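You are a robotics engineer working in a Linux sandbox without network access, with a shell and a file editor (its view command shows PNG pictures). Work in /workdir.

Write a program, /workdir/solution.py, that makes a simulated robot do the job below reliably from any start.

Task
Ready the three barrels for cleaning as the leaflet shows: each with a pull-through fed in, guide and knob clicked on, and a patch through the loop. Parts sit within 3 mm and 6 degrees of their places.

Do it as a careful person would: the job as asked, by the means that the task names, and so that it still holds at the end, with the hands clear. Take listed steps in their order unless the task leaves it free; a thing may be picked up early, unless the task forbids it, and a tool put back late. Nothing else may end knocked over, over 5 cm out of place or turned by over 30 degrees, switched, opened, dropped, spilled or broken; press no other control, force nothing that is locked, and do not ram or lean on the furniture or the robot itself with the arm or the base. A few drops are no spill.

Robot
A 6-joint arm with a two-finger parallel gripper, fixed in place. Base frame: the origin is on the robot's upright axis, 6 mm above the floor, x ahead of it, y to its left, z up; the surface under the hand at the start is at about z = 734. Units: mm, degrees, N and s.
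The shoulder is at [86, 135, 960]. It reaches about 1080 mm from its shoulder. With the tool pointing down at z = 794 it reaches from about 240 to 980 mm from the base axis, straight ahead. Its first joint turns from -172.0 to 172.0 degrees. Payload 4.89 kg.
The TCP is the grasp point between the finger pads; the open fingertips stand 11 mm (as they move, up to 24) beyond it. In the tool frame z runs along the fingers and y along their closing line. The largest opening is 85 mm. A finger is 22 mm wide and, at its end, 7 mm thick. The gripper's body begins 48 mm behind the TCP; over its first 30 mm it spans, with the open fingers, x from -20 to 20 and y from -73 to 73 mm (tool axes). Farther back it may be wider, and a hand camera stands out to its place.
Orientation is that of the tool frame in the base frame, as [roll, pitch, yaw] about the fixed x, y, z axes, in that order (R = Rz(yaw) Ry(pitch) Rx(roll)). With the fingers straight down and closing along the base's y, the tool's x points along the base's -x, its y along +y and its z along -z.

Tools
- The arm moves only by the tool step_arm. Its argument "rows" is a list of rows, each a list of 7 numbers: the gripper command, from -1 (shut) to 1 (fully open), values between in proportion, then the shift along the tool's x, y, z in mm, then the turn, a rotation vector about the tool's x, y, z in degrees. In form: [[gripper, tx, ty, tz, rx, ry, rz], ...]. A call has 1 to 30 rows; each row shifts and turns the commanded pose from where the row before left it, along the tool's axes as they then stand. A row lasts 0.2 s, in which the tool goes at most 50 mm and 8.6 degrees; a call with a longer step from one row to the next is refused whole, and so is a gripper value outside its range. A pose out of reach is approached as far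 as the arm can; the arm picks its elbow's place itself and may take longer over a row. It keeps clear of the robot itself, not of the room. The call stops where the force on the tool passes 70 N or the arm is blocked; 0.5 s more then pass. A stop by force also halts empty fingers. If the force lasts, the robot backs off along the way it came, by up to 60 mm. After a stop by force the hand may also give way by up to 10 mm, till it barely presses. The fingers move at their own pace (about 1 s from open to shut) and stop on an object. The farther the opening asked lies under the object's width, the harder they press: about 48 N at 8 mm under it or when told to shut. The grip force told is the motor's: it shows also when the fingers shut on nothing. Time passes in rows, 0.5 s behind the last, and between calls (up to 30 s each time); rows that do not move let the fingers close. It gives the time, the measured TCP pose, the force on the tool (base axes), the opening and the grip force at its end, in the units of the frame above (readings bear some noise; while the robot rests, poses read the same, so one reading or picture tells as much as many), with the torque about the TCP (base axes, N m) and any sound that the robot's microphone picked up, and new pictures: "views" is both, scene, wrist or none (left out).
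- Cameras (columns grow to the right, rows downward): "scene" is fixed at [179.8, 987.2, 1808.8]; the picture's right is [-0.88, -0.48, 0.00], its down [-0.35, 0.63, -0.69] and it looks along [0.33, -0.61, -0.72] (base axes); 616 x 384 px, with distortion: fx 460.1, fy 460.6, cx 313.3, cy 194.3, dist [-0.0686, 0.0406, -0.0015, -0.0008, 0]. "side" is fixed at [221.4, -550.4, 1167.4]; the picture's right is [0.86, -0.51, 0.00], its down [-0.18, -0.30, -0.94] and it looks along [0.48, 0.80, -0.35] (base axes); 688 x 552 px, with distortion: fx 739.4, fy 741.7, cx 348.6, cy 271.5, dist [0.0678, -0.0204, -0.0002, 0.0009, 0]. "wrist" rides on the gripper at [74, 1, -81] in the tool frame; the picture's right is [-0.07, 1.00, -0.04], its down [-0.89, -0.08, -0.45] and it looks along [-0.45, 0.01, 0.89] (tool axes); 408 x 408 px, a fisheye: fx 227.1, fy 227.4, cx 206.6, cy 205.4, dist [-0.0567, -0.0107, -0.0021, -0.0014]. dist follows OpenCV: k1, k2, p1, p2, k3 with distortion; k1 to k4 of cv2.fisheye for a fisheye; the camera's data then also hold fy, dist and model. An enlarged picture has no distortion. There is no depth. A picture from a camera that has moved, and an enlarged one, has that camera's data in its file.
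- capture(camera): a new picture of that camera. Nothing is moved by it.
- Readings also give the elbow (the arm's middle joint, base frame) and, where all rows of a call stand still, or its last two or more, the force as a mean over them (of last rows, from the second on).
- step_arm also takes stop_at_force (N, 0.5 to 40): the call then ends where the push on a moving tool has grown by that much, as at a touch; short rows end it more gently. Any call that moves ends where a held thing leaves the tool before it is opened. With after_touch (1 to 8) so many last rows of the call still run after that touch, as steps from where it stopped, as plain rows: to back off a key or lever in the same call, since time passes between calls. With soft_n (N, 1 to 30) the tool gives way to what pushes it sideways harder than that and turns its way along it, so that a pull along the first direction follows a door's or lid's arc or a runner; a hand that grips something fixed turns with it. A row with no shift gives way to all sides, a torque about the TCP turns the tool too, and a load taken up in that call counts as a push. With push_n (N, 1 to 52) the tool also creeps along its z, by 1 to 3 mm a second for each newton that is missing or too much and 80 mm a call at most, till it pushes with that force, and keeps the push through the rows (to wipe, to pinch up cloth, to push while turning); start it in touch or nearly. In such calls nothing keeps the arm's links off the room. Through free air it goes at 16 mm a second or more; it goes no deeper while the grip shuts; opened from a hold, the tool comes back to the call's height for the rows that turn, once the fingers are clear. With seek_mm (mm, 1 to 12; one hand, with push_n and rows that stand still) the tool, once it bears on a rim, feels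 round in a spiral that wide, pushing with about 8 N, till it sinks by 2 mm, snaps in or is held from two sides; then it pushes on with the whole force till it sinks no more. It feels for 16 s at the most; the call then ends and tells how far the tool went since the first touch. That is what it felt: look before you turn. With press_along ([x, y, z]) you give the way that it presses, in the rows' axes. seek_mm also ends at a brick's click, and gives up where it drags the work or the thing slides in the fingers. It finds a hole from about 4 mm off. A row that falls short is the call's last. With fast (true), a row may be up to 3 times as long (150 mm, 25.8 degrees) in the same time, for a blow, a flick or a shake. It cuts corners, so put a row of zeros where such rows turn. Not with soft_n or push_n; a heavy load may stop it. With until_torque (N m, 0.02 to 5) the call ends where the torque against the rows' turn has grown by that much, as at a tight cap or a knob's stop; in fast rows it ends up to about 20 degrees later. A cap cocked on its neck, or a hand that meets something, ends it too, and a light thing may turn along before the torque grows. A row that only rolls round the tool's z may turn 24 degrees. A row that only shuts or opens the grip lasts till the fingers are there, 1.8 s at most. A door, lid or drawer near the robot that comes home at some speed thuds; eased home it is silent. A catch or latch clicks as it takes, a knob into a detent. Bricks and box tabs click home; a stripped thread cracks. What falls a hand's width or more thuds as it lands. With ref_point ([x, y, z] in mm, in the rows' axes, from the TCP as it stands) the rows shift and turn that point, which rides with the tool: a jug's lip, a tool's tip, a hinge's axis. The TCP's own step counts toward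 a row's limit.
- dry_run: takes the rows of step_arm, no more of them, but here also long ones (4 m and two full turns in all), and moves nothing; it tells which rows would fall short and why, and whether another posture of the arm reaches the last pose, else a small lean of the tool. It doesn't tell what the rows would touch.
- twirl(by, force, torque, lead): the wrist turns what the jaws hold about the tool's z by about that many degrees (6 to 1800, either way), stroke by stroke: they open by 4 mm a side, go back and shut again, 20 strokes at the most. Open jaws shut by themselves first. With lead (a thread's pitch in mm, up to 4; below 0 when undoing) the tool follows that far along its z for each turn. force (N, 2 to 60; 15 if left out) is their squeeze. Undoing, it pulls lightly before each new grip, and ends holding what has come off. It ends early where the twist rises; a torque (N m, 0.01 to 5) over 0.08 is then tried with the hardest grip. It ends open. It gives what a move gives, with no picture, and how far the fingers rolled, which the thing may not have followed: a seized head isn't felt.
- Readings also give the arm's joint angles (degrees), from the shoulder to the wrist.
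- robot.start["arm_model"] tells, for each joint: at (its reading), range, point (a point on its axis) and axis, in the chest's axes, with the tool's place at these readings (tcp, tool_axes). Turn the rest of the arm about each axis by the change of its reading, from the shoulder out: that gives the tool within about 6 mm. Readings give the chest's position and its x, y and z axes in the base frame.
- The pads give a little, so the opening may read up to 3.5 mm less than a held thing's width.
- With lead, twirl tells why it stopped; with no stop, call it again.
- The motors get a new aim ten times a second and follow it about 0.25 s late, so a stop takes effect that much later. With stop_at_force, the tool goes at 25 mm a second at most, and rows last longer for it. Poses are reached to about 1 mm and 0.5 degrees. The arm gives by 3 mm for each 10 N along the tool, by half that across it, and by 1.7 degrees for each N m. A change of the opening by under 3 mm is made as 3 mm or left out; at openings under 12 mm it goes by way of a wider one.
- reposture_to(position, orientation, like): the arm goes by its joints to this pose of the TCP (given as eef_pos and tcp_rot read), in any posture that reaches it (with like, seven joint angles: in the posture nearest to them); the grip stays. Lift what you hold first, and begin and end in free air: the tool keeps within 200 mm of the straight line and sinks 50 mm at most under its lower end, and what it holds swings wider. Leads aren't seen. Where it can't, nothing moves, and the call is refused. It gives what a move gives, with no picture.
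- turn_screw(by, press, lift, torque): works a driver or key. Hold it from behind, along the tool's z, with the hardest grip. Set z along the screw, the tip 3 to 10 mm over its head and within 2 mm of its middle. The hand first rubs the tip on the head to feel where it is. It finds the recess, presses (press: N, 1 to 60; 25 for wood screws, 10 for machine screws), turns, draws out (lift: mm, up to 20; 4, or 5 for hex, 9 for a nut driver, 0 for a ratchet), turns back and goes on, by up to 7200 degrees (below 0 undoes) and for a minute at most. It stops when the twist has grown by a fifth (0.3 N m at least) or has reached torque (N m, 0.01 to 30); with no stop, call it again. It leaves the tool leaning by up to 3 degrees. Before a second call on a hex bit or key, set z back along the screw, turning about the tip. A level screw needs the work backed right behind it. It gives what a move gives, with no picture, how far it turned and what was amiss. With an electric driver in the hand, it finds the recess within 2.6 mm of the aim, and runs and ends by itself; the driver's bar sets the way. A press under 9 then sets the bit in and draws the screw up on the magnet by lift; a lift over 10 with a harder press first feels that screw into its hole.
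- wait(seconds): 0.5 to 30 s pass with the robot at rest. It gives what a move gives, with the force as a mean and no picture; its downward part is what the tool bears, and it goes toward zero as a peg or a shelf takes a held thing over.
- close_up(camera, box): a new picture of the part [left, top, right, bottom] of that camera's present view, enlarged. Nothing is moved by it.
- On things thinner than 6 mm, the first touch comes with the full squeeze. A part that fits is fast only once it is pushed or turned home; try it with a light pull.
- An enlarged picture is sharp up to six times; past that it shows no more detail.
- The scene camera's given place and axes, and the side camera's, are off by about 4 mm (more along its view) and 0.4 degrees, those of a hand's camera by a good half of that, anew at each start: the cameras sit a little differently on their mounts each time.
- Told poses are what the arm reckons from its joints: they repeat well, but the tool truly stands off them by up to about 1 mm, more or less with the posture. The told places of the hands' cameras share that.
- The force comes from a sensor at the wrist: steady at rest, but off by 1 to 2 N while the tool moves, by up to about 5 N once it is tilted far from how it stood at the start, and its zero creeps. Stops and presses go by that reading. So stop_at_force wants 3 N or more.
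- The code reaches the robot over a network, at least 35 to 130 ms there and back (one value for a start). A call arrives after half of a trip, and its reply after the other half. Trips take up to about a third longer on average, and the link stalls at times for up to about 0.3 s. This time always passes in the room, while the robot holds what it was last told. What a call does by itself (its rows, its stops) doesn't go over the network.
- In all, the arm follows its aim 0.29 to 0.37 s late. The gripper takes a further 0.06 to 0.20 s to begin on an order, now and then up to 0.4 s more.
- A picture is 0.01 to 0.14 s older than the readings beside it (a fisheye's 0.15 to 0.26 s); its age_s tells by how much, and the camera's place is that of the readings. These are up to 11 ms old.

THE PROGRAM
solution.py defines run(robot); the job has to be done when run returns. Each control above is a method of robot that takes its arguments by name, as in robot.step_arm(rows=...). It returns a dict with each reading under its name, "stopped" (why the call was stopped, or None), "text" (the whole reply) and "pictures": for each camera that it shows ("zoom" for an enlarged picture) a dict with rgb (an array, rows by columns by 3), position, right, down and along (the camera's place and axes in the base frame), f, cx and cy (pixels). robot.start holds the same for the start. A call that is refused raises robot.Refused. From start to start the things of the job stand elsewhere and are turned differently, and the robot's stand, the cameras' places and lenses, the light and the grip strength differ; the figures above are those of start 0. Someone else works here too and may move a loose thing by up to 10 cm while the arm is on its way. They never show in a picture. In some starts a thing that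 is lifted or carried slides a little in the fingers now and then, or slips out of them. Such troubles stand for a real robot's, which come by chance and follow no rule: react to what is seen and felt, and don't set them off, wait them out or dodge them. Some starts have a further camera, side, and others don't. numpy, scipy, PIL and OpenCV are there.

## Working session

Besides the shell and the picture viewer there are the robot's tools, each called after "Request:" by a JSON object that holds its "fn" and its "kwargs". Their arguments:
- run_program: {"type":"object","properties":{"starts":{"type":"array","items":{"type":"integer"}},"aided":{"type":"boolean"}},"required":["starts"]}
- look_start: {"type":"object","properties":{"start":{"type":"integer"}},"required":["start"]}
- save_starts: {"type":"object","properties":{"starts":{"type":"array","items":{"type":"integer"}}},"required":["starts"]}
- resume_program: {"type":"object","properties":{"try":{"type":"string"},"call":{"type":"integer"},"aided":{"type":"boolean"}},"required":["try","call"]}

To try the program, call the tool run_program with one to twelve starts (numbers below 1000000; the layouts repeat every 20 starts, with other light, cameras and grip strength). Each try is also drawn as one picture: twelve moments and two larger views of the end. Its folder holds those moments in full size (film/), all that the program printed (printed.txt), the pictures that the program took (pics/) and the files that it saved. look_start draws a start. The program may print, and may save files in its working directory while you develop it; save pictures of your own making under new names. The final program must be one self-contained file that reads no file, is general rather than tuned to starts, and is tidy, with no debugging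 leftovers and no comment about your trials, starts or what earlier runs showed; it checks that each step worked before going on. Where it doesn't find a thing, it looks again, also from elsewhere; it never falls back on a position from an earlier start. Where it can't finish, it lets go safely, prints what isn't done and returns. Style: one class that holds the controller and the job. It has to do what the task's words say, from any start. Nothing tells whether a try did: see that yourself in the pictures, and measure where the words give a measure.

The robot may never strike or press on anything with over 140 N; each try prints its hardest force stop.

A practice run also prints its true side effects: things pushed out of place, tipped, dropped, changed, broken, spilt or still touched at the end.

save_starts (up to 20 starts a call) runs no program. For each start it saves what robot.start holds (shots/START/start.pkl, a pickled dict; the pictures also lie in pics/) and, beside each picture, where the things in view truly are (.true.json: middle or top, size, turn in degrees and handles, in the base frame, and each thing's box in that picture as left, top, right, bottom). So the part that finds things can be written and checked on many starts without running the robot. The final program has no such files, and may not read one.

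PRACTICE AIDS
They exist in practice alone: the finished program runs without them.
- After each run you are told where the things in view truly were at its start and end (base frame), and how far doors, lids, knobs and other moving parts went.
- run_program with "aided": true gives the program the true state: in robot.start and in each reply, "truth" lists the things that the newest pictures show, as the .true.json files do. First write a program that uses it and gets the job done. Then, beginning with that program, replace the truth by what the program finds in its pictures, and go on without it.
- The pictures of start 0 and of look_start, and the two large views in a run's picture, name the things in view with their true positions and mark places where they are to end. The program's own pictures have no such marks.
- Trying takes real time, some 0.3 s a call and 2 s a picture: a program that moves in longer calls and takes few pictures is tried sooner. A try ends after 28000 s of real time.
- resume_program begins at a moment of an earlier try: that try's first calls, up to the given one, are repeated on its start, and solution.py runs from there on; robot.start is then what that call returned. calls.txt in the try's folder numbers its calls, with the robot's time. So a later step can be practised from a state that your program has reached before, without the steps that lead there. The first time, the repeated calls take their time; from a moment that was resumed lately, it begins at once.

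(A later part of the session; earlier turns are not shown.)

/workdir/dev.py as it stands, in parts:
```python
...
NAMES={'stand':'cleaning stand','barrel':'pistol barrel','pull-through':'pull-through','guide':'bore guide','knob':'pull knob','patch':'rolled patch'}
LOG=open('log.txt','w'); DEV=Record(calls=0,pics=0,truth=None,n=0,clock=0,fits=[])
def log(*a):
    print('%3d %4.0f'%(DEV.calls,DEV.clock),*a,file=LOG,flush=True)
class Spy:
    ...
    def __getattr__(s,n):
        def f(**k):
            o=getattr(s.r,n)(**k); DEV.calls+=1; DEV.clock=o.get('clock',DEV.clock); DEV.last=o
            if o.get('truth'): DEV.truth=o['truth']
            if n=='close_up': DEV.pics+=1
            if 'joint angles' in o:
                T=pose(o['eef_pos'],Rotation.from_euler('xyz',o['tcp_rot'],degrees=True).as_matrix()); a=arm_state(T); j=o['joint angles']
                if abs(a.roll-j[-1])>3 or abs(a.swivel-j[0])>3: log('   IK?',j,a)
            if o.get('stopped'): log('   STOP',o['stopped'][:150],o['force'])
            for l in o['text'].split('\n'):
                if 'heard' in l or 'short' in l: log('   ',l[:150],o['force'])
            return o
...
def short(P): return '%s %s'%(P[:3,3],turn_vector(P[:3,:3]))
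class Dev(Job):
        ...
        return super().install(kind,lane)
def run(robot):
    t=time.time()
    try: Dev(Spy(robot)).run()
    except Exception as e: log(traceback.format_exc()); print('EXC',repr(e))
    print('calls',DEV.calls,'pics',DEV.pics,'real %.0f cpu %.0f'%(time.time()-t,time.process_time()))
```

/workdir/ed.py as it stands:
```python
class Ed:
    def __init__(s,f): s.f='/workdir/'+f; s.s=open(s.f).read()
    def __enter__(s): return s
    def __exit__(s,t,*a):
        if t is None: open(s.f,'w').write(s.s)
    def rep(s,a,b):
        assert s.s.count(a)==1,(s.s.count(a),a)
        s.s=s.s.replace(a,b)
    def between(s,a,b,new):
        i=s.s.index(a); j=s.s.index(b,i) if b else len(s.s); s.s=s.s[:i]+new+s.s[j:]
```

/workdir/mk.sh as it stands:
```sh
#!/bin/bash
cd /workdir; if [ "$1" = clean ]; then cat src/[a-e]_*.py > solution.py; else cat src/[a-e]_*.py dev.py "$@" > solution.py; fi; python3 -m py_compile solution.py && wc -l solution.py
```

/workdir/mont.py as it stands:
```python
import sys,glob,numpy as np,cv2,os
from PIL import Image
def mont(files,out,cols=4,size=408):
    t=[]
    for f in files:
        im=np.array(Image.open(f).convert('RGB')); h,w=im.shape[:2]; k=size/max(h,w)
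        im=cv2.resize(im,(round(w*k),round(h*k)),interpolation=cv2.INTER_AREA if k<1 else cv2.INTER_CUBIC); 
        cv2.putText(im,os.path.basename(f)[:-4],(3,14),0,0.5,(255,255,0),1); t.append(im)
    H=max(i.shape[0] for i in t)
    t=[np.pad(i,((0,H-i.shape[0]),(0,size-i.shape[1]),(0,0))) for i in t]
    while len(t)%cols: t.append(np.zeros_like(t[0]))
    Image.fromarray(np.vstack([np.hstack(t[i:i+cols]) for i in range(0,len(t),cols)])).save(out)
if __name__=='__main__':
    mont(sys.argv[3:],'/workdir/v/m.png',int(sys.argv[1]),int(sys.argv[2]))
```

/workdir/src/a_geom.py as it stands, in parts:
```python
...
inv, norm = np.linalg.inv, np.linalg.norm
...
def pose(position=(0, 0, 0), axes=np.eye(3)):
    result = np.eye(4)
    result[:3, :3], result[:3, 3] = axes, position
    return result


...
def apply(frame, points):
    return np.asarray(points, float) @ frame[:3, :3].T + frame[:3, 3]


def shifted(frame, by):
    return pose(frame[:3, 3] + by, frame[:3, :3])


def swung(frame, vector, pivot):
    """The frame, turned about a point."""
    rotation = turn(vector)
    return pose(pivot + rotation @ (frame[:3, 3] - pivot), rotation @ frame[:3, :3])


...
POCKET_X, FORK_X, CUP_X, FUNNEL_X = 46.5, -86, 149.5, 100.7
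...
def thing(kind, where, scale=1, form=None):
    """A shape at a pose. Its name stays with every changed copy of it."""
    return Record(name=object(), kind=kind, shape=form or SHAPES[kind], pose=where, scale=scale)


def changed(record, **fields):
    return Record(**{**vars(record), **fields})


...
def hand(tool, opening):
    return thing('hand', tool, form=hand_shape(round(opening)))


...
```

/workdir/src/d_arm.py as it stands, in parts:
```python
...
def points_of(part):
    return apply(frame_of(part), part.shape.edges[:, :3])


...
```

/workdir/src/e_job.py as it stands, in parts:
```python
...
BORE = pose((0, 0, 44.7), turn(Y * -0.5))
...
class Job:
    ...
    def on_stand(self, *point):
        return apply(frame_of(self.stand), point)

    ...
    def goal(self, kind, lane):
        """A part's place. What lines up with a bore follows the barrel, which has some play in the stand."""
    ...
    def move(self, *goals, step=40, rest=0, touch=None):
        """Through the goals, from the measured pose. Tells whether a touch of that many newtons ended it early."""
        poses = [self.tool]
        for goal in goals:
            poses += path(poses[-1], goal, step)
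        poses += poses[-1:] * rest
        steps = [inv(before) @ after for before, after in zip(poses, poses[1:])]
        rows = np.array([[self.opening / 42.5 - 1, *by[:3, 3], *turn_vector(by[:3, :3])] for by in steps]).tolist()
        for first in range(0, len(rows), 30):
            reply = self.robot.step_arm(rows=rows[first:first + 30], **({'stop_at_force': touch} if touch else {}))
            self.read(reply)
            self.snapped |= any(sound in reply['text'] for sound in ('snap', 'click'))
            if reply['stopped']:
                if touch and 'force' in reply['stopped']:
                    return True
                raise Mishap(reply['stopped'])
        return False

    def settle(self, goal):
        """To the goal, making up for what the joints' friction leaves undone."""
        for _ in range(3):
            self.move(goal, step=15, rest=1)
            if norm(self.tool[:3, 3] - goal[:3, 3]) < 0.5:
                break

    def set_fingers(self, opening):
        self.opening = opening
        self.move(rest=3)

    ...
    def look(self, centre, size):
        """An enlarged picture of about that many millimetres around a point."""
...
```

Request:
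{"fn": "run_program", "kwargs": {"starts": [3,26,108], "aided": true}}

```text
start 3: the program ran to its end; ended at 661 s after 451 calls; force stops 0; side effects: pt knob1 is still touched; picture: runs/020_start3/film.png
truly, at the start (base frame, mm): cleaning stand middle [792.0, 230.0, 766.0], turned -79.0 degrees; pistol barrel middle [688.0, 510.0, 764.0], turned -76.0 degrees; pull-through middle [606.0, 156.0, 765.0], turned 2.0 degrees; rolled patch middle [697.0, -60.0, 775.0], turned 39.0 degrees; pistol barrel middle [735.0, 522.0, 764.0], turned -76.0 degrees; pull-through middle [635.0, 157.0, 765.0], turned 2.0 degrees; rolled patch middle [698.0, -84.0, 775.0], turned 176.0 degrees; pistol barrel middle [783.0, 533.0, 764.0], turned -76.0 degrees; pull-through middle [663.0, 158.0, 765.0], turned 2.0 degrees; rolled patch middle [695.0, -141.0, 775.0], turned -44.0 degrees; bore guide middle [813.0, -119.0, 761.0], turned 83.0 degrees; pull knob middle [611.0, 551.0, 762.0], turned -177.0 degrees; bore guide middle [866.0, -105.0, 760.0], turned -81.0 degrees; pull knob middle [614.0, 488.0, 762.0], turned -177.0 degrees; bore guide middle [920.0, -97.0, 760.0], turned -81.0 degrees; pull knob middle [617.0, 426.0, 762.0], turned -177.0 degrees
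truly, at the end (base frame, mm): cleaning stand middle [792.0, 230.0, 766.0], turned -79.0 degrees; pistol barrel middle [837.0, 255.0, 780.0], turned -78.0 degrees; pull-through middle [841.0, 233.0, 784.0], turned 11.0 degrees; rolled patch middle [697.0, -60.0, 775.0], turned 39.0 degrees; pistol barrel middle [789.0, 246.0, 780.0], turned -79.0 degrees; pull-through middle [796.0, 211.0, 784.0], turned 11.0 degrees; rolled patch middle [698.0, -84.0, 775.0], turned 176.0 degrees; pistol barrel middle [741.0, 237.0, 780.0], turned -79.0 degrees; pull-through middle [746.0, 214.0, 784.0], turned 11.0 degrees; rolled patch middle [695.0, -141.0, 775.0], turned -44.0 degrees; bore guide middle [856.0, 162.0, 786.0], turned -21.0 degrees; pull knob middle [611.0, 551.0, 762.0], turned -177.0 degrees; bore guide middle [808.0, 153.0, 786.0], turned -36.0 degrees; pull knob middle [764.0, 367.0, 784.0], turned 110.0 degrees; bore guide middle [760.0, 144.0, 786.0], turned -146.0 degrees; pull knob middle [813.0, 376.0, 783.0], turned 70.0 degrees
knob [-0.8  0.1  4. ] [-1.3  3.4  4.4] True
knob [-0.6 -0.3  3.7] [-0.2  1.1  3.7] False
EXC Mishap('the knob did not go home')
calls 451 pics 158 real 549 cpu 26

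start 26: the program ran to its end; ended at 418 s after 284 calls; force stops 0; side effects: none; picture: runs/020_start26/film.png
truly, at the start (base frame, mm): cleaning stand middle [841.0, 208.0, 757.0], turned -92.0 degrees; pistol barrel middle [739.0, 524.0, 756.0], turned -87.0 degrees; pull-through middle [654.0, 209.0, 756.0], turned 3.0 degrees; rolled patch middle [695.0, -40.0, 768.0], turned -76.0 degrees; pistol barrel middle [794.0, 527.0, 756.0], turned -87.0 degrees; pull-through middle [685.0, 211.0, 756.0], turned 3.0 degrees; rolled patch middle [712.0, -111.0, 768.0], turned 2.0 degrees; pistol barrel middle [849.0, 530.0, 756.0], turned -87.0 degrees; pull-through middle [717.0, 213.0, 756.0], turned 3.0 degrees; rolled patch middle [724.0, -159.0, 768.0], turned -23.0 degrees; bore guide middle [615.0, 558.0, 751.0], turned -175.0 degrees; pull knob middle [836.0, -28.0, 751.0], turned -79.0 degrees; bore guide middle [621.0, 509.0, 751.0], turned -173.0 degrees; pull knob middle [892.0, -16.0, 751.0], turned -79.0 degrees; bore guide middle [627.0, 459.0, 751.0], turned -172.0 degrees; pull knob middle [949.0, -4.0, 751.0], turned -79.0 degrees
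truly, at the end (base frame, mm): cleaning stand middle [841.0, 274.0, 757.0], turned -89.0 degrees; pistol barrel middle [895.0, 293.0, 774.0], turned -88.0 degrees; pull-through middle [901.0, 83.0, 774.0], turned 0.0 degrees; rolled patch middle [695.0, -40.0, 768.0], turned -76.0 degrees; pistol barrel middle [841.0, 292.0, 774.0], turned -89.0 degrees; pull-through middle [685.0, 211.0, 756.0], turned 3.0 degrees; rolled patch middle [712.0, -111.0, 768.0], turned 2.0 degrees; pistol barrel middle [785.0, 291.0, 774.0], turned -89.0 degrees; pull-through middle [717.0, 213.0, 756.0], turned 3.0 degrees; rolled patch middle [724.0, -159.0, 768.0], turned -23.0 degrees; bore guide middle [787.0, 184.0, 780.0], turned -25.0 degrees; pull knob middle [843.0, -29.0, 751.0], turned -79.0 degrees; bore guide middle [843.0, 186.0, 780.0], turned -71.0 degrees; pull knob middle [901.0, -17.0, 751.0], turned -78.0 degrees; bore guide middle [899.0, 187.0, 780.0], turned -157.0 degrees; pull knob middle [957.0, -5.0, 751.0], turned -79.0 degrees
the pull-through is not at its place
EXC AttributeError("'NoneType' object has no attribute 'kind'")
calls 284 pics 104 real 343 cpu 20

start 108: the program ran to its end; ended at 118 s after 90 calls; force stops 0; side effects: pt barrel1 is still touched; picture: runs/020_start108/film.png
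truly, at the start (base frame, mm): cleaning stand middle [837.0, 245.0, 769.0], turned -86.0 degrees; pistol barrel middle [794.0, 541.0, 767.0], turned -93.0 degrees; pull-through middle [645.0, 253.0, 768.0], turned -174.0 degrees; rolled patch middle [792.0, -31.0, 778.0], turned 31.0 degrees; pistol barrel middle [844.0, 538.0, 767.0], turned -93.0 degrees; pull-through middle [675.0, 256.0, 768.0], turned 6.0 degrees; rolled patch middle [739.0, -58.0, 778.0], turned 137.0 degrees; pistol barrel middle [894.0, 536.0, 767.0], turned -93.0 degrees; pull-through middle [704.0, 259.0, 768.0], turned 6.0 degrees; rolled patch middle [746.0, -87.0, 778.0], turned 83.0 degrees; bore guide middle [859.0, 4.0, 763.0], turned -96.0 degrees; pull knob middle [641.0, 576.0, 764.0], turned -167.0 degrees; bore guide middle [916.0, 24.0, 763.0], turned -95.0 degrees; pull knob middle [652.0, 519.0, 764.0], turned -162.0 degrees; bore guide middle [968.0, -7.0, 763.0], turned 24.0 degrees; pull knob middle [669.0, 451.0, 764.0], turned -167.0 degrees
truly, at the end (base frame, mm): cleaning stand middle [837.0, 245.0, 769.0], turned -86.0 degrees; pistol barrel middle [885.0, 265.0, 784.0], turned -86.0 degrees; pull-through middle [645.0, 253.0, 768.0], turned -174.0 degrees; rolled patch middle [792.0, -31.0, 778.0], turned 31.0 degrees; pistol barrel middle [836.0, 261.0, 814.0], turned -10.0 degrees; pull-through middle [675.0, 256.0, 768.0], turned 6.0 degrees; rolled patch middle [739.0, -58.0, 778.0], turned 137.0 degrees; pistol barrel middle [894.0, 536.0, 768.0], turned -94.0 degrees; pull-through middle [704.0, 259.0, 768.0], turned 6.0 degrees; rolled patch middle [746.0, -87.0, 778.0], turned 83.0 degrees; bore guide middle [859.0, 4.0, 763.0], turned -96.0 degrees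; pull knob middle [641.0, 576.0, 764.0], turned -167.0 degrees; bore guide middle [916.0, 24.0, 763.0], turned -95.0 degrees; pull knob middle [652.0, 519.0, 764.0], turned -162.0 degrees; bore guide middle [968.0, -7.0, 763.0], turned 24.0 degrees; pull knob middle [669.0, 451.0, 764.0], turned -167.0 degrees
EXC Mishap('the barrel did not go home')
calls 90 pics 39 real 109 cpu 12
```

```bash
cd /workdir && sed -n '/===== pull/,$p' runs/020_start3/log.txt | grep -v '^  File\|^    \|grasp' | cut -c1-170; echo; grep -v '^  File\|^    \|stock\|grasp' runs/020_start108/log.txt | cut -c1-170
```

```text
225  334 ===== pull-through 52.9
233  341 inspect pull-through [606.8 172.5 764. ] ['0.81'] by [-0.7 -0.2 -0.3] [-7.8 -0.   0. ] err [ 1.5 -0.1 -0.9] d041_ins
241  352  held 0.87 0.76  w 2.5 [ 0.  -0.  -0.1] [ 0.   0.3 -0.1] err [ 0.4 -0.2 -0.8] d042_held
245  357  lane ['0.76', '0.87'] [ 0.2 -0.1  0. ] [ 0.  0. -0.] barrel [-0.5  0.5  0. ] [0.  0.  0.1] d043_lane
247  359  held 0.74 0.72  w 2.5 [ 0.1 -0.2 -0.1] [-0.  -0.1  0.2] err [ 1.2  0.1 -0.7] d044_held
249  362  held 0.88 0.79 SLID w 2.5 [ 0.1 -0.3 -0. ] [-0.  -0.2  0.3] err [ 0.5  0.8 -0.6] d045_held
282  412 inspect pull-through [839.4 249.4 782.4] ['0.61'] by [ 1.4  0.4 -0.8] [8.2 0.  0.4] err [ 0.9  1.2 -1.4] d046_ins
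282  412 AT pull-through 52.9 [ 1.4  0.4 -0.8] [8.2 0.  0.4] True
282  412 ===== pull-through 0
290  418 inspect pull-through [635.3 173.8 763.4] ['0.83'] by [-0.5  0.3 -0.8] [-6.7  0.1 -0. ] err [ 1.   0.2 -1.6] d047_ins
298  429  held 0.81 0.73  w 2.5 [-0.  -0.1 -0. ] [-0.   0.2 -0.1] err [ 0.1  0.2 -1.2] d048_held
302  434  lane ['0.76', '0.86'] [-0.2 -0.3  0. ] [0. 0. 0.] barrel [-0.6  0.4  0. ] [0. 0. 0.] d049_lane
304  436  held 0.88 0.83 SLID w 2.5 [-0.1 -0.2 -0.1] [0.  0.2 0.2] err [ 0.9  0.2 -0.9] d050_held
306  440  held 0.81 0.82  w 2.5 [ 0.1 -0.2 -0.4] [ 0.  -0.5  0.1] err [ 0.9  0.5 -1.3] d051_held
337  486 inspect pull-through [791.4 240.2 783. ] ['0.61'] by [ 1.1  0.5 -0.2] [-5.3 -0.1  0.4] err [ 0.8  1.  -0.9] d052_ins
337  486 AT pull-through 0 [ 1.1  0.5 -0.2] [-5.3 -0.1  0.4] True
337  486 ===== pull-through -52.9
345  493 inspect pull-through [664.3 174.4 762.8] ['0.79'] by [-0.3  1.4 -0.4] [ 2.5 -0.   0. ] err [ 1.  -0.2 -2.2] d053_ins
353  504  held 0.78 0.69  w 2.5 [ 0.2 -0.  -0. ] [-0.   0.3 -0.1] err [ 0.9  0.  -1.5] d054_held
357  508  lane ['0.79', '0.89'] [0.1 0.3 0. ] [ 0.  0. -0.] barrel [0.2 0.4 0. ] [0. 0. 0.] d055_lane
359  510  held 0.90 0.82 SLID w 2.5 [-0.2 -0.1 -0.1] [0.  0.6 0. ] err [ 0.7  0.4 -1.6] d056_held
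361  513  held 0.87 0.86  w 2.5 [ 0.1 -0.1 -0.4] [ 0.  -0.2  0. ] err [ 0.8 -0.1 -2. ] d057_held
391  560 inspect pull-through [743.3 231.4 783. ] ['0.63'] by [-0.7  0.2 -0.2] [-8.5 -0.  -0.1] err [ 0.5  1.1 -0.9] d058_ins
391  560 AT pull-through -52.9 [-0.7  0.2 -0.2] [-8.5 -0.  -0.1] True
391  560 ===== knob 52.9
395  569 inspect knob [617.3 426.6 760.4] ['0.71', '0.50'] by [-0.4 -0.4  1.2] [0.  0.6 1.2] err [ 0.3  0.6 -1.6] d059_ins
401  578  held 0.78 0.70  w 20.5 [-0.3 -0.   0.3] [ 0.   0.  -0.1] err [-0.1  0.4 -1.9] d060_held
405  583  lane ['0.71', '0.74'] [-0.3  0.4  0. ] [ 0.   0.  -0.1] barrel [ 0.2 -0.5 -0. ] [-0.   0.   0.1] d061_lane
407  585  held 0.82 0.78  w 20.5 [-0.3 -0.   0.2] [-0.  -0.5  0.1] err [-0.   1.5 -1.2] d062_held
409  588  held 0.83 0.81  w 20.5 [ 0.1 -0.1 -0.2] [-0.   0.   0.2] err [ 0.1  1.1 -1.7] d063_held
415  601     heard: snap [-1.4, 3.2, 4.1]
426  618 inspect knob [812.9 376.9 782. ] ['0.74', '0.57'] by [-0.1  0.1  0.3] [0.  0.3 0. ] err [-0.1  0.9 -1. ] d064_ins
426  618 AT knob 52.9 [ 0.3  0.5 -0. ] [-0.   0.1 -0. ] True
426  618 ===== knob 0
430  627 inspect knob [614.1 489.  760.4] ['0.72', '0.59'] by [ 0.2 -0.5  1.5] [-0.   0.5 -1.2] err [ 0.1  1.  -1.6] d065_ins
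436  636  held 0.76 0.46  w 20.5 [-0.3 -0.1  0. ] [ 0. -0.  0.] err [ 0.1  0.9 -1.9] d066_held
440  642  lane ['0.69', '0.66'] [0.1 0.  0. ] [0.  0.  0.1] barrel [ 0.  -0.4  0. ] [0.  0.  0.1] d067_lane
442  644  held 0.83 0.79  w 20.5 [-0.3  0.   0.3] [ 0.  -0.5 -0.1] err [-0.2  1.1 -1.8] d068_held
444  647  held 0.76 0.80  w 20.5 [-0.1 -0.1  0. ] [-0.  -0.1  0.3] err [-0.1  1.4 -1.8] d069_held
451  661 Traceback (most recent call last):
<run_path>.Mishap: the knob did not go home


 16   18 stand [840.6 245.  742.8] [  0.    0.  -85.6] 0.943 0.79
 25   34 calib [836.1 245.6 744.2] [  0.    0.  -85.7] 0.941 ['0.81', '0.94'] [-1.2 -2.7 -3.2] [-0.1  0.1  0.3] err [-0.9  0.6 -1.7] d001_cal
 25   34 ===== barrel 52.9
 31   48 inspect barrel [793.4 541.6 769.9] ['0.78'] by [-0.2 -0.3  0.6] [-0.2 -0.2 -0.2] err [-0.6  0.5 -1.8] d002_ins
 40   59  held 0.82 0.62  w 12.3 [-0.  -0.1  0.1] [-0.3 -0.3 -0.2] err [-1.1  0.4 -2.8] d003_held
 44   64  lane ['0.80'] [-0.5  0.2  0. ] [0. 0. 0.] d004_lane
 46   66  held 0.73 0.72  w 12.3 [ 0.2 -0.   0.4] [ 0.4  0.6 -0. ] err [-0.3  0.8 -2.4] d005_held
 48   69  held 0.78 0.76  w 12.3 [ 0.1 -0.   0.1] [-0.1  0.1  0.1] err [-0.3  0.9 -2. ] d006_held
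 54   76  held 0.82 0.76 SLID w 12.3 [ 0.3  0.1 -0.1] [-1.1  0.4 -0.1] err [-0.4  0.9 -2.1] d007_held
 63   86 inspect barrel [884.8 265.5 786.5] ['0.83'] by [ 0.2  0.3 -0.2] [ 0.6  0.2 -0.1] err [-0.3  0.4 -2.2] d008_ins
 63   86 AT barrel 52.9 [0.4 0.1 0.4] [-0.3 -0.2 -0.1] True
 63   86 ===== barrel 0
 69   92 inspect barrel [843.3 538.8 769.6] ['0.82'] by [-0.2  0.  -0.4] [-0.1 -0.   0.1] err [-0.7  0.8 -2.1] d009_ins
 76  101  held 0.79 0.54  w 12.3 [ 0.1 -0.1 -0.5] [ 2.6 -0.  -0.6] err [-1.   0.9 -3. ] d010_held
 80  107  lane ['0.80'] [0.2 0.3 0. ] [ 0.  0. -0.] d011_lane
 82  108  held 0.83 0.80  w 12.3 [-0.2 -0.1 -0.5] [ 0.5 -0.7  0. ] err [-1.   1.3 -2.9] d012_held
 84  111  held 0.79 0.78  w 12.3 [-0.  -0.1 -0.3] [ 0.3 -0.2  0. ] err [-0.8  0.3 -2.7] d013_held
 88  116    STOP stopped in row 6: the force on the tool changed by as much as was asked; the commanded pose now lies on the row's line, as far along as the tool got [-0.
 89  116  held 0.80 0.80  w 12.3 [ 0.1 -0.1 -0.1] [0.5 0.3 0. ] err [-0.8  0.8 -2.1] d014_held
 90  118 Traceback (most recent call last):
<run_path>.Mishap: the barrel did not go home
```

```bash
cd /workdir && grep -v '^  File\|^    \|stock\|grasp' runs/020_start26/log.txt | grep -v 'held [0-9. ]* w' | cut -c1-170
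```

```text
 16   19 stand [841.1 209.9 732.2] [ -0.  -0. -92.] 1.036 0.73
 25   35 calib [841.  209.2 732.3] [ -0.   -0.  -92.3] 1.034 ['0.79', '0.89'] [-2.1 -0.8 -0.4] [-0.1  0.1  0.3] err [0.  1.2 0.7] d001_cal
 25   35 ===== barrel 52.9
 31   50 inspect barrel [739.1 524.9 760.2] ['0.86'] by [ 0.1 -0.9  1.6] [-1.4 -0.2 -0.5] err [ 0.1  0.8 -1. ] d002_ins
 42   65  lane ['0.87'] [ 0.  -0.3  0. ] [0. 0. 0.] d004_lane
 60   86 inspect barrel [896.4 224.4 778.4] ['0.77'] by [0.1 0.1 0. ] [ 0.1 -0.  -0.3] err [ 0.3  0.4 -0.8] d008_ins
 60   86 AT barrel 52.9 [ 0.2  0.3 -0. ] [-0.2  0.1 -0.3] True
 60   86 ===== barrel 0
 66   93 inspect barrel [794.1 527.8 760.2] ['0.84'] by [ 0.  -0.9  1.8] [-0.1 -0.2 -0.2] err [ 0.2  0.8 -0.9] d009_ins
 78  110  lane ['0.78'] [-0.  0.  0.] [ 0.   0.  -0.1] d011_lane
 82  114  held 0.77 0.72 SLID w 13.7 [ 0.1  0.4 -0.1] [-1.7  0.1 -0.1] err [ 0.  -0.1 -1. ] d013_held
 97  132 inspect barrel [841.3 227.  778.4] ['0.79'] by [-0.2  0.4 -0.2] [-0.3  0.2 -0.3] err [ 0.2  0.9 -0.8] d015_ins
 97  132 AT barrel 0 [-0.1 -0.2 -0. ] [-0.3  0.  -0. ] True
 97  132 ===== barrel -52.9
103  138 inspect barrel [848.9 530.9 760.3] ['0.84'] by [ 0.  -0.9  2.3] [ 0.2 -0.3 -0.4] err [-0.1  0.9 -0.8] d016_ins
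116  156  lane ['0.67'] [ 0.1 -0.4  0. ] [0.  0.  0.2] d018_lane
118  157  held 0.63 0.58 SLID w 13.7 [-0.6  0.  -1.2] [ 0.5 -1.5 -0.1] err [-0.4  0.2 -1.5] d019_held
120  160  held 0.63 0.59 SLID w 13.7 [0.6 0.2 0.6] [-0.5  1.  -0. ] err [-0.2  0.8  0.2] d020_held
135  178 inspect barrel [786.3 229.3 778.2] ['0.77'] by [-0.2 -0.  -1. ] [-0.6  0.1  0.3] err [ 0.2  0.3 -0.9] d022_ins
135  178 AT barrel -52.9 [-0.5 -0.  -0.2] [-0.4  0.1  0. ] True
135  178 ===== guide 52.9
139  187 inspect guide [626.9 459.  750.4] ['0.82', '0.62'] by [ 0.7 -0.1 -0.9] [-0.   1.  -1.6] err [-0.1 -0.  -0.6] d023_ins
151  206  lane ['0.73', '0.67'] [-0.6  0.4  0. ] [ 0.   0.  -0.1] barrel [ 0.5 -0.1  0. ] [ 0.  0. -0.] d025_lane
159  217     heard: snap [3.3, -1.2, -0.9]
167  230 inspect guide [891.7 118.6 779.5] ['0.85', '0.66'] by [-0.   0.   0.5] [-0.   0.6 -0.4] err [-0.3  0.6 -0.5] d028_ins
167  230 AT guide 52.9 [-0.8 -0.1  0.1] [-0.1  0.4 -0.5] True
167  230 ===== guide 0
172  245 inspect guide [620.8 508.1 750.3] ['0.82', '0.61'] by [ 0.6 -0.5 -1.1] [0.  1.7 0.9] err [-0.2  0.1 -0.7] d029_ins
184  263  lane ['0.71', '0.82'] [0.4 0.6 0. ] [0. 0. 0.] barrel [-0.1 -0.1  0. ] [ 0. -0. -0.] d031_lane
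191  274     heard: snap [-0.4, -3.2, -0.3]
199  286 inspect guide [838.  120.6 779.4] ['0.84', '0.65'] by [ 0.1 -0.1  0.2] [ 0.   0.4 -0.1] err [ 0.  -0.4 -0.6] d034_ins
199  286 AT guide 0 [-0.6  0.3  0.1] [ 0.1  0.4 -0.1] True
199  286 ===== guide -52.9
203  296 inspect guide [615.1 557.6 750.5] ['0.82', '0.61'] by [ 0.6 -1.1 -2.5] [-0.   1.   0.8] err [ 0.1 -0.4 -0.5] d035_ins
215  315  lane ['0.70', '0.74'] [ 0.1 -0.7  0. ] [ 0.   0.  -0.1] barrel [-0.2 -0.3  0. ] [ 0.  0. -0.] d037_lane
222  325     heard: snap [2.2, -4.1, -0.7]
230  338 inspect guide [782.1 122.9 779. ] ['0.87', '0.66'] by [ 0.2 -0.1 -0.2] [-0.   0.4 -0.2] err [ 0.1 -0.1 -1. ] d040_ins
230  338 AT guide -52.9 [-0.6 -0.  -0.3] [ 0.1  0.4 -0.3] True
230  338 ===== pull-through 52.9
238  345 inspect pull-through [652.5 227.9 755.1] ['0.79'] by [ 0.2 -0.1 -0.4] [-6.9 -0.1 -0. ] err [-0.5  0.4 -0.8] d041_ins
250  364  lane ['0.67', '0.78'] [-0.2  0.6  0. ] [0. 0. 0.] barrel [-0.4 -0.2  0. ] [-0.   0.  -0.1] d043_lane
252  366  held 0.65 0.58 SLID w 2.7 [ 0.2 -0.3 -0.9] [-0.  -2.8  0.2] err [-0.6 -0.3 -0.6] d044_held
254  369  held 0.69 0.65 SLID w 2.7 [ 0.9 -0.2  0.2] [-0.  -0.7  0.1] err [-0.6  0.1  1.1] d045_held
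263  387    STOP stopped in row 12: the force on the tool changed by as much as was asked; the commanded pose now lies on the row's line, as far along as the tool got [0.
284  418 inspect pull-through [896.8 220.1 775.5] ['0.31'] by [-2.8  0.6 -1.9] [ 9.9 -0.   0.1] err [ -4.9 118.5   1.6] d046_ins
284  418 ===== pull-through 0
284  418 Traceback (most recent call last):
AttributeError: 'NoneType' object has no attribute 'kind'
```

```bash
cd /workdir && grep STOP runs/020_start26/log.txt | cut -c1-30,150-; sed -n 253,284p runs/020_start26/calls.txt | tr '\n' ';' | sed 's/step_arm//g'; python3 mont.py 4 408 runs/020_start26/d04{2,3,4,5}*.png runs/020_start108/d0{07,10,13,14}*.png
```

```text
263  387    STOP stopped in rog as the tool got [0.9, 0.0, 0.1]
253 369.2 s ;254 369.3 s close_up;255 370.5 s ;256 371.7 s ;257 372.8 s ;258 377.4 s ;259 378.9 s ;260 380.6 s ;261 381.8 s ;262 383.8 s ;263 387.4 s ;264 389.1 s ;265 390.9 s ;266 392.0 s ;267 394.0 s ;268 397.1 s ;269 398.9 s ;270 400.6 s ;271 401.8 s ;272 403.4 s ;273 406.5 s ;274 408.2 s ;275 409.4 s ;276 410.3 s ;277 413.7 s ;278 413.8 s close_up;279 413.9 s close_up;280 414.0 s close_up;281 417.8 s ;282 417.9 s close_up;283 418.0 s close_up;284 418.1 s close_up;
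```

View /workdir/v/m.png

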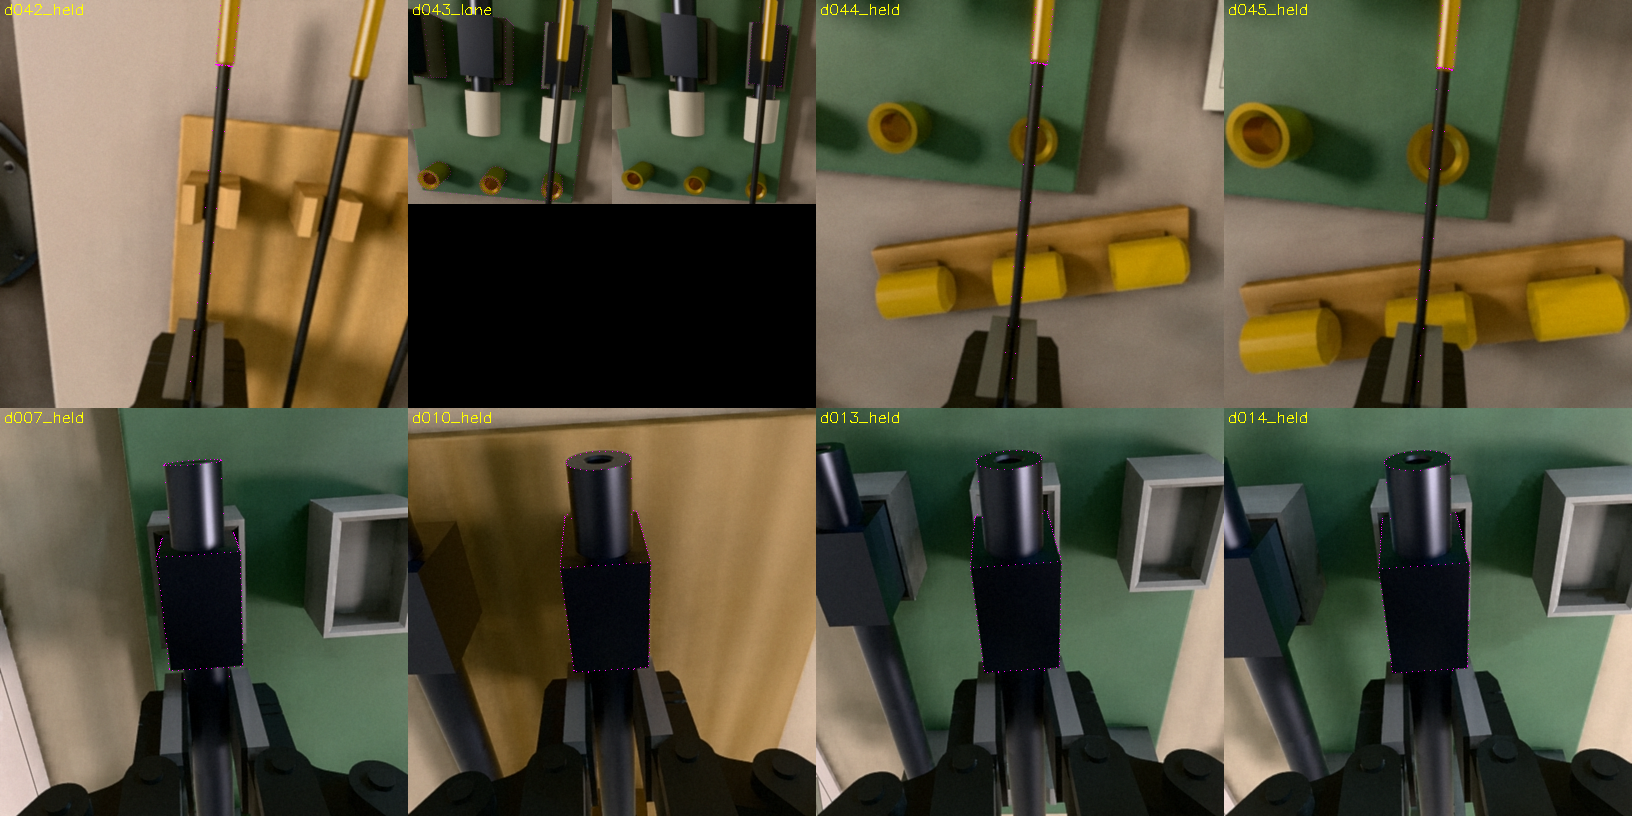

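View /workdir/runs/020_start26/film.png

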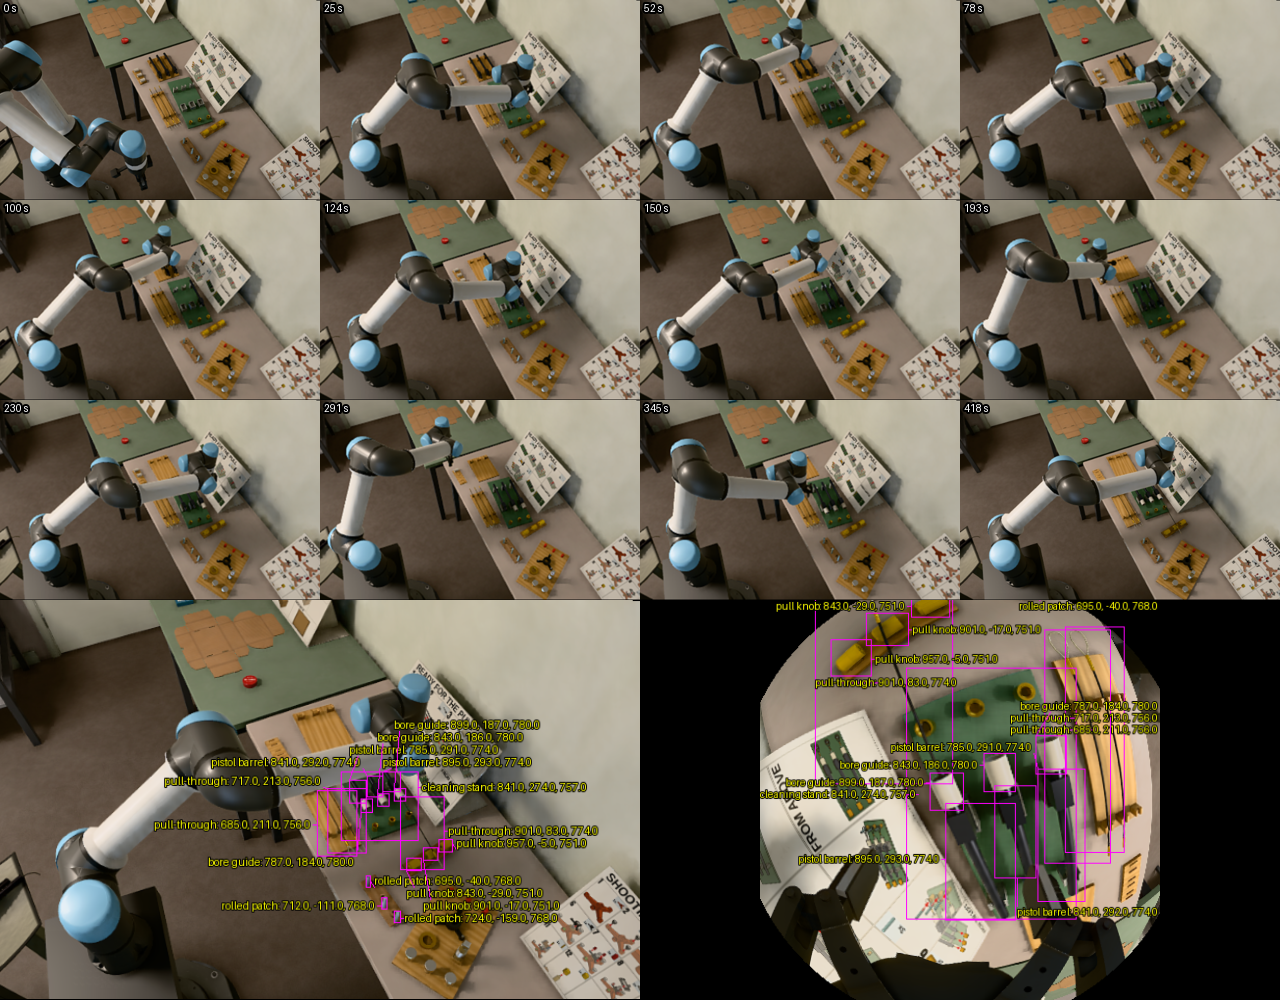

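```bash
cd /workdir && python3 - <<'E'
from ed import Ed
with Ed('dev.py') as e:
    e.between("def run(robot):",None,'''def resumed(robot,path):
    S=pickle.load(open('/workdir/runs/'+path,'rb')); r=Spy(robot); r.start=dict(r.start); r.start['pictures']={'wrist':S['lens']}
    if 'eef_pos' not in r.start: r.start.update({k:v for k,v in r.wait(seconds=0.5).items() if k!='pictures'})
    s=Dev(r); s.mount,s.white,s.opening=S['mount'],S['white'],S['opening']
    s.stand=thing(*S['stand']); s.loose=[changed(thing(*p),match=.8) for p in S['loose']]; s.placed={k:thing(*p) for k,p in S['placed'].items()}
    return s
def truth(s,*kinds):
    s.robot.capture(camera='scene')
    return [np.array([*t['centre'],t['turn'] if 'turn' in t else 0]) for k in kinds for t in DEV.truth if t['name']==NAMES[k]]
def main(robot): Dev(Spy(robot)).run()
def run(robot):
    t=time.time()
    try: main(robot)
    except Exception as e: log(traceback.format_exc()); print('EXC',repr(e))
    print('calls',DEV.calls,'pics',DEV.pics,'real %.0f cpu %.0f'%(time.time()-t,time.process_time()))
''')
    e.rep("""            if o.get('stopped'): log('   STOP',o['stopped'][:150],o['force'])""","""            if 'eef_pos' in o: print(DEV.calls,o['eef_pos'],o['tcp_rot'],'F',o.get('mean force',o['force']),'M',o['moment'],'w',o['grip_width'],len(k.get('rows',[])),k.get('stop_at_force',''),file=MOV,flush=True)
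            if o.get('stopped'): log('   STOP',o['stopped'][:60],'of',len(k.get('rows',[])),o['force'])""")
    e.rep("LOG=open('log.txt','w');","LOG=open('log.txt','w'); MOV=open('moves.txt','w');")
E
cat > x.py <<'E'
def main(robot):
    s=resumed(robot,'020_start26/state230.pkl'); s.opening=0
    print(DEV.truth and DEV.truth[0]); print(short(s.tool),s.force,truth(s,'stand','pull-through'))
    out=s.stand.pose[:3,0]; front=s.tool
    funnel=s.on_stand(*apply(BORE,(FUNNEL_X,52.9,0)))
    front = shifted(front, Z * (funnel[2] - 8 - points_of(hand(front, 3))[:, 2].min())); print('dz',front[2,3]-s.tool[2,3])
    for k in range(2):
        s.set_fingers(13); s.settle(shifted(front,out*56-Z*1.2)); print('open',s.force,truth(s,'stand','pull-through')[:2]); s.set_fingers(0); print('shut',s.width,s.force)
        b=s.tool
        for j in range(1,5):
            s.move(shifted(b,(front-b)[:3,3]*j/4),step=5,rest=3); print(j,s.force,truth(s,'stand','pull-through')[:2])
E
./mk.sh x.py
```

```text
1136 solution.py
```

Request:
{"fn": "resume_program", "kwargs": {"try": "020_start26", "call": 258, "aided": true}}

```text
start 26: the program ran to its end; ended at 409 s after 28 calls; force stops 0; side effects: pt cable0 is still touched; picture: runs/021_start26/film.png
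truly, at the start (base frame, mm): cleaning stand middle [841.0, 208.0, 757.0], turned -92.0 degrees; pistol barrel middle [739.0, 524.0, 756.0], turned -87.0 degrees; pull-through middle [654.0, 209.0, 756.0], turned 3.0 degrees; rolled patch middle [695.0, -40.0, 768.0], turned -76.0 degrees; pistol barrel middle [794.0, 527.0, 756.0], turned -87.0 degrees; pull-through middle [685.0, 211.0, 756.0], turned 3.0 degrees; rolled patch middle [712.0, -111.0, 768.0], turned 2.0 degrees; pistol barrel middle [849.0, 530.0, 756.0], turned -87.0 degrees; pull-through middle [717.0, 213.0, 756.0], turned 3.0 degrees; rolled patch middle [724.0, -159.0, 768.0], turned -23.0 degrees; bore guide middle [615.0, 558.0, 751.0], turned -175.0 degrees; pull knob middle [836.0, -28.0, 751.0], turned -79.0 degrees; bore guide middle [621.0, 509.0, 751.0], turned -173.0 degrees; pull knob middle [892.0, -16.0, 751.0], turned -79.0 degrees; bore guide middle [627.0, 459.0, 751.0], turned -172.0 degrees; pull knob middle [949.0, -4.0, 751.0], turned -79.0 degrees
truly, at the end (base frame, mm): cleaning stand middle [840.0, 248.0, 757.0], turned -90.0 degrees; pistol barrel middle [895.0, 267.0, 774.0], turned 92.0 degrees; pull-through middle [893.0, 145.0, 778.0], turned -4.0 degrees; rolled patch middle [695.0, -40.0, 768.0], turned -76.0 degrees; pistol barrel middle [840.0, 267.0, 774.0], turned -90.0 degrees; pull-through middle [685.0, 211.0, 756.0], turned 3.0 degrees; rolled patch middle [712.0, -111.0, 768.0], turned 2.0 degrees; pistol barrel middle [785.0, 267.0, 774.0], turned -90.0 degrees; pull-through middle [717.0, 213.0, 756.0], turned 3.0 degrees; rolled patch middle [724.0, -159.0, 768.0], turned -23.0 degrees; bore guide middle [784.0, 160.0, 780.0], turned -26.0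 degrees; pull knob middle [836.0, -28.0, 751.0], turned -79.0 degrees; bore guide middle [840.0, 160.0, 780.0], turned -72.0 degrees; pull knob middle [892.0, -16.0, 751.0], turned -79.0 degrees; bore guide middle [894.0, 160.0, 779.0], turned 158.0 degrees; pull knob middle [949.0, -4.0, 751.0], turned -79.0 degrees
None
[891.4  84.1 797.6] [-128.1 -123.9   -3.6] [ 0.9 -2.2 -3.2] [array([841., 228., 757.,   0.]), array([890.,  30., 779.,   0.]), array([685., 211., 756.,   0.]), array([717., 213., 756.,   0.])]
dz -1.4619724773107237
open [ 0.5  0.2 -0.6] [array([841., 228., 757.,   0.]), array([892.,  31., 773.,   0.])]
shut 2.7 [ 0.7 -0.2 -0.2]
1 [ 0.8 -3.9  0.3] [array([841., 233., 757.,   0.]), array([890.,  43., 774.,   0.])]
2 [ 0.8 -5.3  2.1] [array([841., 244., 757.,   0.]), array([891.,  58., 775.,   0.])]
3 [ 1.  -4.4  0.8] [array([841., 246., 757.,   0.]), array([891.,  73., 775.,   0.])]
4 [ 0.2 -4.   1.1] [array([841., 246., 757.,   0.]), array([892.,  86., 775.,   0.])]
open [ 0.5  0.3 -0.6] [array([841., 246., 757.,   0.]), array([893.,  87., 776.,   0.])]
shut 2.7 [2.2 0.  0.6]
1 [ 1.4 -4.6  1.5] [array([840., 246., 757.,   0.]), array([892.,  99., 777.,   0.])]
2 [ 1.9 -4.3  1.1] [array([840., 248., 757.,   0.]), array([891., 115., 777.,   0.])]
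3 [ 1.5 -4.4  0.8] [array([840., 248., 757.,   0.]), array([892., 129., 777.,   0.])]
4 [-0.2 -1.5 -1.1] [array([840., 248., 757.,   0.]), array([893., 145., 778.,   0.])]
calls 28 pics 0 real 45 cpu 1
```

```bash
cd /workdir && cat > x.py <<'E'
def main(robot):
    s=resumed(robot,'020_start3/state426.pkl'); s.opening=0
    R=s.stand.pose[:3,:3]; ax=s.goal('knob',0)[:3,0]; side=R[:,1]
    s.move(rest=3); f0=s.force; m0=np.array(DEV.last['moment'])
    def rep(tag):
        F=(s.force-f0)@R; M=(np.array(DEV.last['moment'])-m0)@R; sn=s.snapped; p=apply(inv(s.stand.pose),s.tool[:3,3])
        T=[apply(inv(s.stand.pose),t[:3]) for t in truth(s,'stand','barrel','guide','pull-through','knob')]
        T=[t for t in T if abs(t[1])<20 and abs(t[0])<200]
        print(tag,p[[0,2]],'F',F,'My %.2f'%M[1],'SNAP' if sn else '',*['%.0f/%.0f'%(t[0],t[2]) for t in T])
    rep('start')
    knob=[apply(inv(s.stand.pose),t[:3]) for t in truth(s,'knob')]; k=[t for t in knob if abs(t[1])<20][0]
    s.move(shifted(s.tool,ax*(-150*s.scale+1.5+2-k[0])),step=2,rest=3); rep('in')
    mouth=apply(s.tool,(0,0,18))+ax*8
    s.move(swung(s.tool,side*2.5,mouth),rest=3); rep('pitched')
    for N in (2,4,6,8,10,12):
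        for _ in range(4):
            d=N-(s.force-f0)[2]
            if abs(d)<0.7: break
            s.move(shifted(s.tool,-Z*np.clip(0.4*d,-1,1)),rest=3)
        s.move(shifted(s.tool,ax*1.6),step=0.8,rest=3); rep('N%d'%N)
        if s.snapped: break
E
./mk.sh x.py
```

```text
1146 solution.py
```

Request:
{"fn": "resume_program", "kwargs": {"try": "020_start3", "call": 444, "aided": true}}

```text
start 3: the program ran to its end; ended at 687 s after 32 calls; force stops 0; side effects: pt knob1 is still touched; picture: runs/022_start3/film.png
truly, at the start (base frame, mm): cleaning stand middle [792.0, 230.0, 766.0], turned -79.0 degrees; pistol barrel middle [688.0, 510.0, 764.0], turned -76.0 degrees; pull-through middle [606.0, 156.0, 765.0], turned 2.0 degrees; rolled patch middle [697.0, -60.0, 775.0], turned 39.0 degrees; pistol barrel middle [735.0, 522.0, 764.0], turned -76.0 degrees; pull-through middle [635.0, 157.0, 765.0], turned 2.0 degrees; rolled patch middle [698.0, -84.0, 775.0], turned 176.0 degrees; pistol barrel middle [783.0, 533.0, 764.0], turned -76.0 degrees; pull-through middle [663.0, 158.0, 765.0], turned 2.0 degrees; rolled patch middle [695.0, -141.0, 775.0], turned -44.0 degrees; bore guide middle [813.0, -119.0, 761.0], turned 83.0 degrees; pull knob middle [611.0, 551.0, 762.0], turned -177.0 degrees; bore guide middle [866.0, -105.0, 760.0], turned -81.0 degrees; pull knob middle [614.0, 488.0, 762.0], turned -177.0 degrees; bore guide middle [920.0, -97.0, 760.0], turned -81.0 degrees; pull knob middle [617.0, 426.0, 762.0], turned -177.0 degrees
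truly, at the end (base frame, mm): cleaning stand middle [792.0, 230.0, 766.0], turned -79.0 degrees; pistol barrel middle [837.0, 255.0, 780.0], turned -78.0 degrees; pull-through middle [841.0, 233.0, 784.0], turned 11.0 degrees; rolled patch middle [697.0, -60.0, 775.0], turned 39.0 degrees; pistol barrel middle [789.0, 246.0, 781.0], turned -77.0 degrees; pull-through middle [796.0, 214.0, 786.0], turned 12.0 degrees; rolled patch middle [698.0, -84.0, 775.0], turned 176.0 degrees; pistol barrel middle [741.0, 237.0, 780.0], turned -79.0 degrees; pull-through middle [746.0, 214.0, 784.0], turned 11.0 degrees; rolled patch middle [695.0, -141.0, 775.0], turned -44.0 degrees; bore guide middle [856.0, 162.0, 786.0], turned -21.0 degrees; pull knob middle [611.0, 551.0, 762.0], turned -177.0 degrees; bore guide middle [807.0, 153.0, 786.0], turned -56.0 degrees; pull knob middle [767.0, 358.0, 782.0], turned 135.0 degrees; bore guide middle [760.0, 144.0, 786.0], turned -146.0 degrees; pull knob middle [813.0, 376.0, 783.0], turned 70.0 degrees
start [-161.2   58.7] F [0. 0. 0.] My 0.00  2/23 -15/37 80/43 9/41 -159/41
in [-136.8   58.5] F [-0.2  0.2  0.1] My 0.06  2/23 -15/37 80/43 11/41 -136/40
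pitched [-135.5   59.7] F [-0.3 -0.  -0. ] My -0.01  2/23 -15/37 80/43 11/41 -135/41
N2 [-135.    57.9] F [-1.  -0.5  2.8] My 0.02  2/23 -14/37 80/43 12/43 -134/40
N4 [-133.4   57.8] F [-1.3 -0.5  4.6] My -0.03  2/23 -14/37 81/43 14/43 -132/40
N6 [-132.5   57.9] F [-1.8 -1.   6.3] My -0.04  2/23 -14/37 81/43 14/43 -131/40
N8 [-130.8   57.9] F [-2.4 -0.1  7.6] My -0.03  2/23 -14/37 81/43 16/43 -131/40
N10 [-130.    57.7] F [-3.  -0.2  9.4] My -0.08  2/23 -14/38 81/43 17/43 -129/40
N12 [-128.7   56.9] F [-3.7 -0.4 11.1] My -0.10  2/23 -14/38 81/43 19/43 -128/39
calls 32 pics 0 real 67 cpu 1
```

```bash
cd /workdir && python3 - <<'E'
from ed import Ed
with Ed('x.py') as e:
    e.between("    mouth=",None,'''    def pic(n):
        v=s.look(s.on_stand(-122,0,44),45); cv2.imwrite(n+'.png',v.rgb[...,::-1])
    pic('a')
    s.move(shifted(s.tool,ax*5),step=2,rest=3); rep('+5')
    for _ in range(5):
        d=3.5-(s.force-f0)[2]
        if abs(d)<0.7: break
        s.move(shifted(s.tool,-Z*np.clip(0.4*d,-1,1)),rest=3)
    for k in range(12):
        s.move(shifted(s.tool,ax*1),step=0.6,rest=3); rep('k%d'%k)
        if s.snapped or -(s.force-f0)@ax>7: break
    pic('b')
''')
E
./mk.sh x.py
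```

```text
1149 solution.py
```

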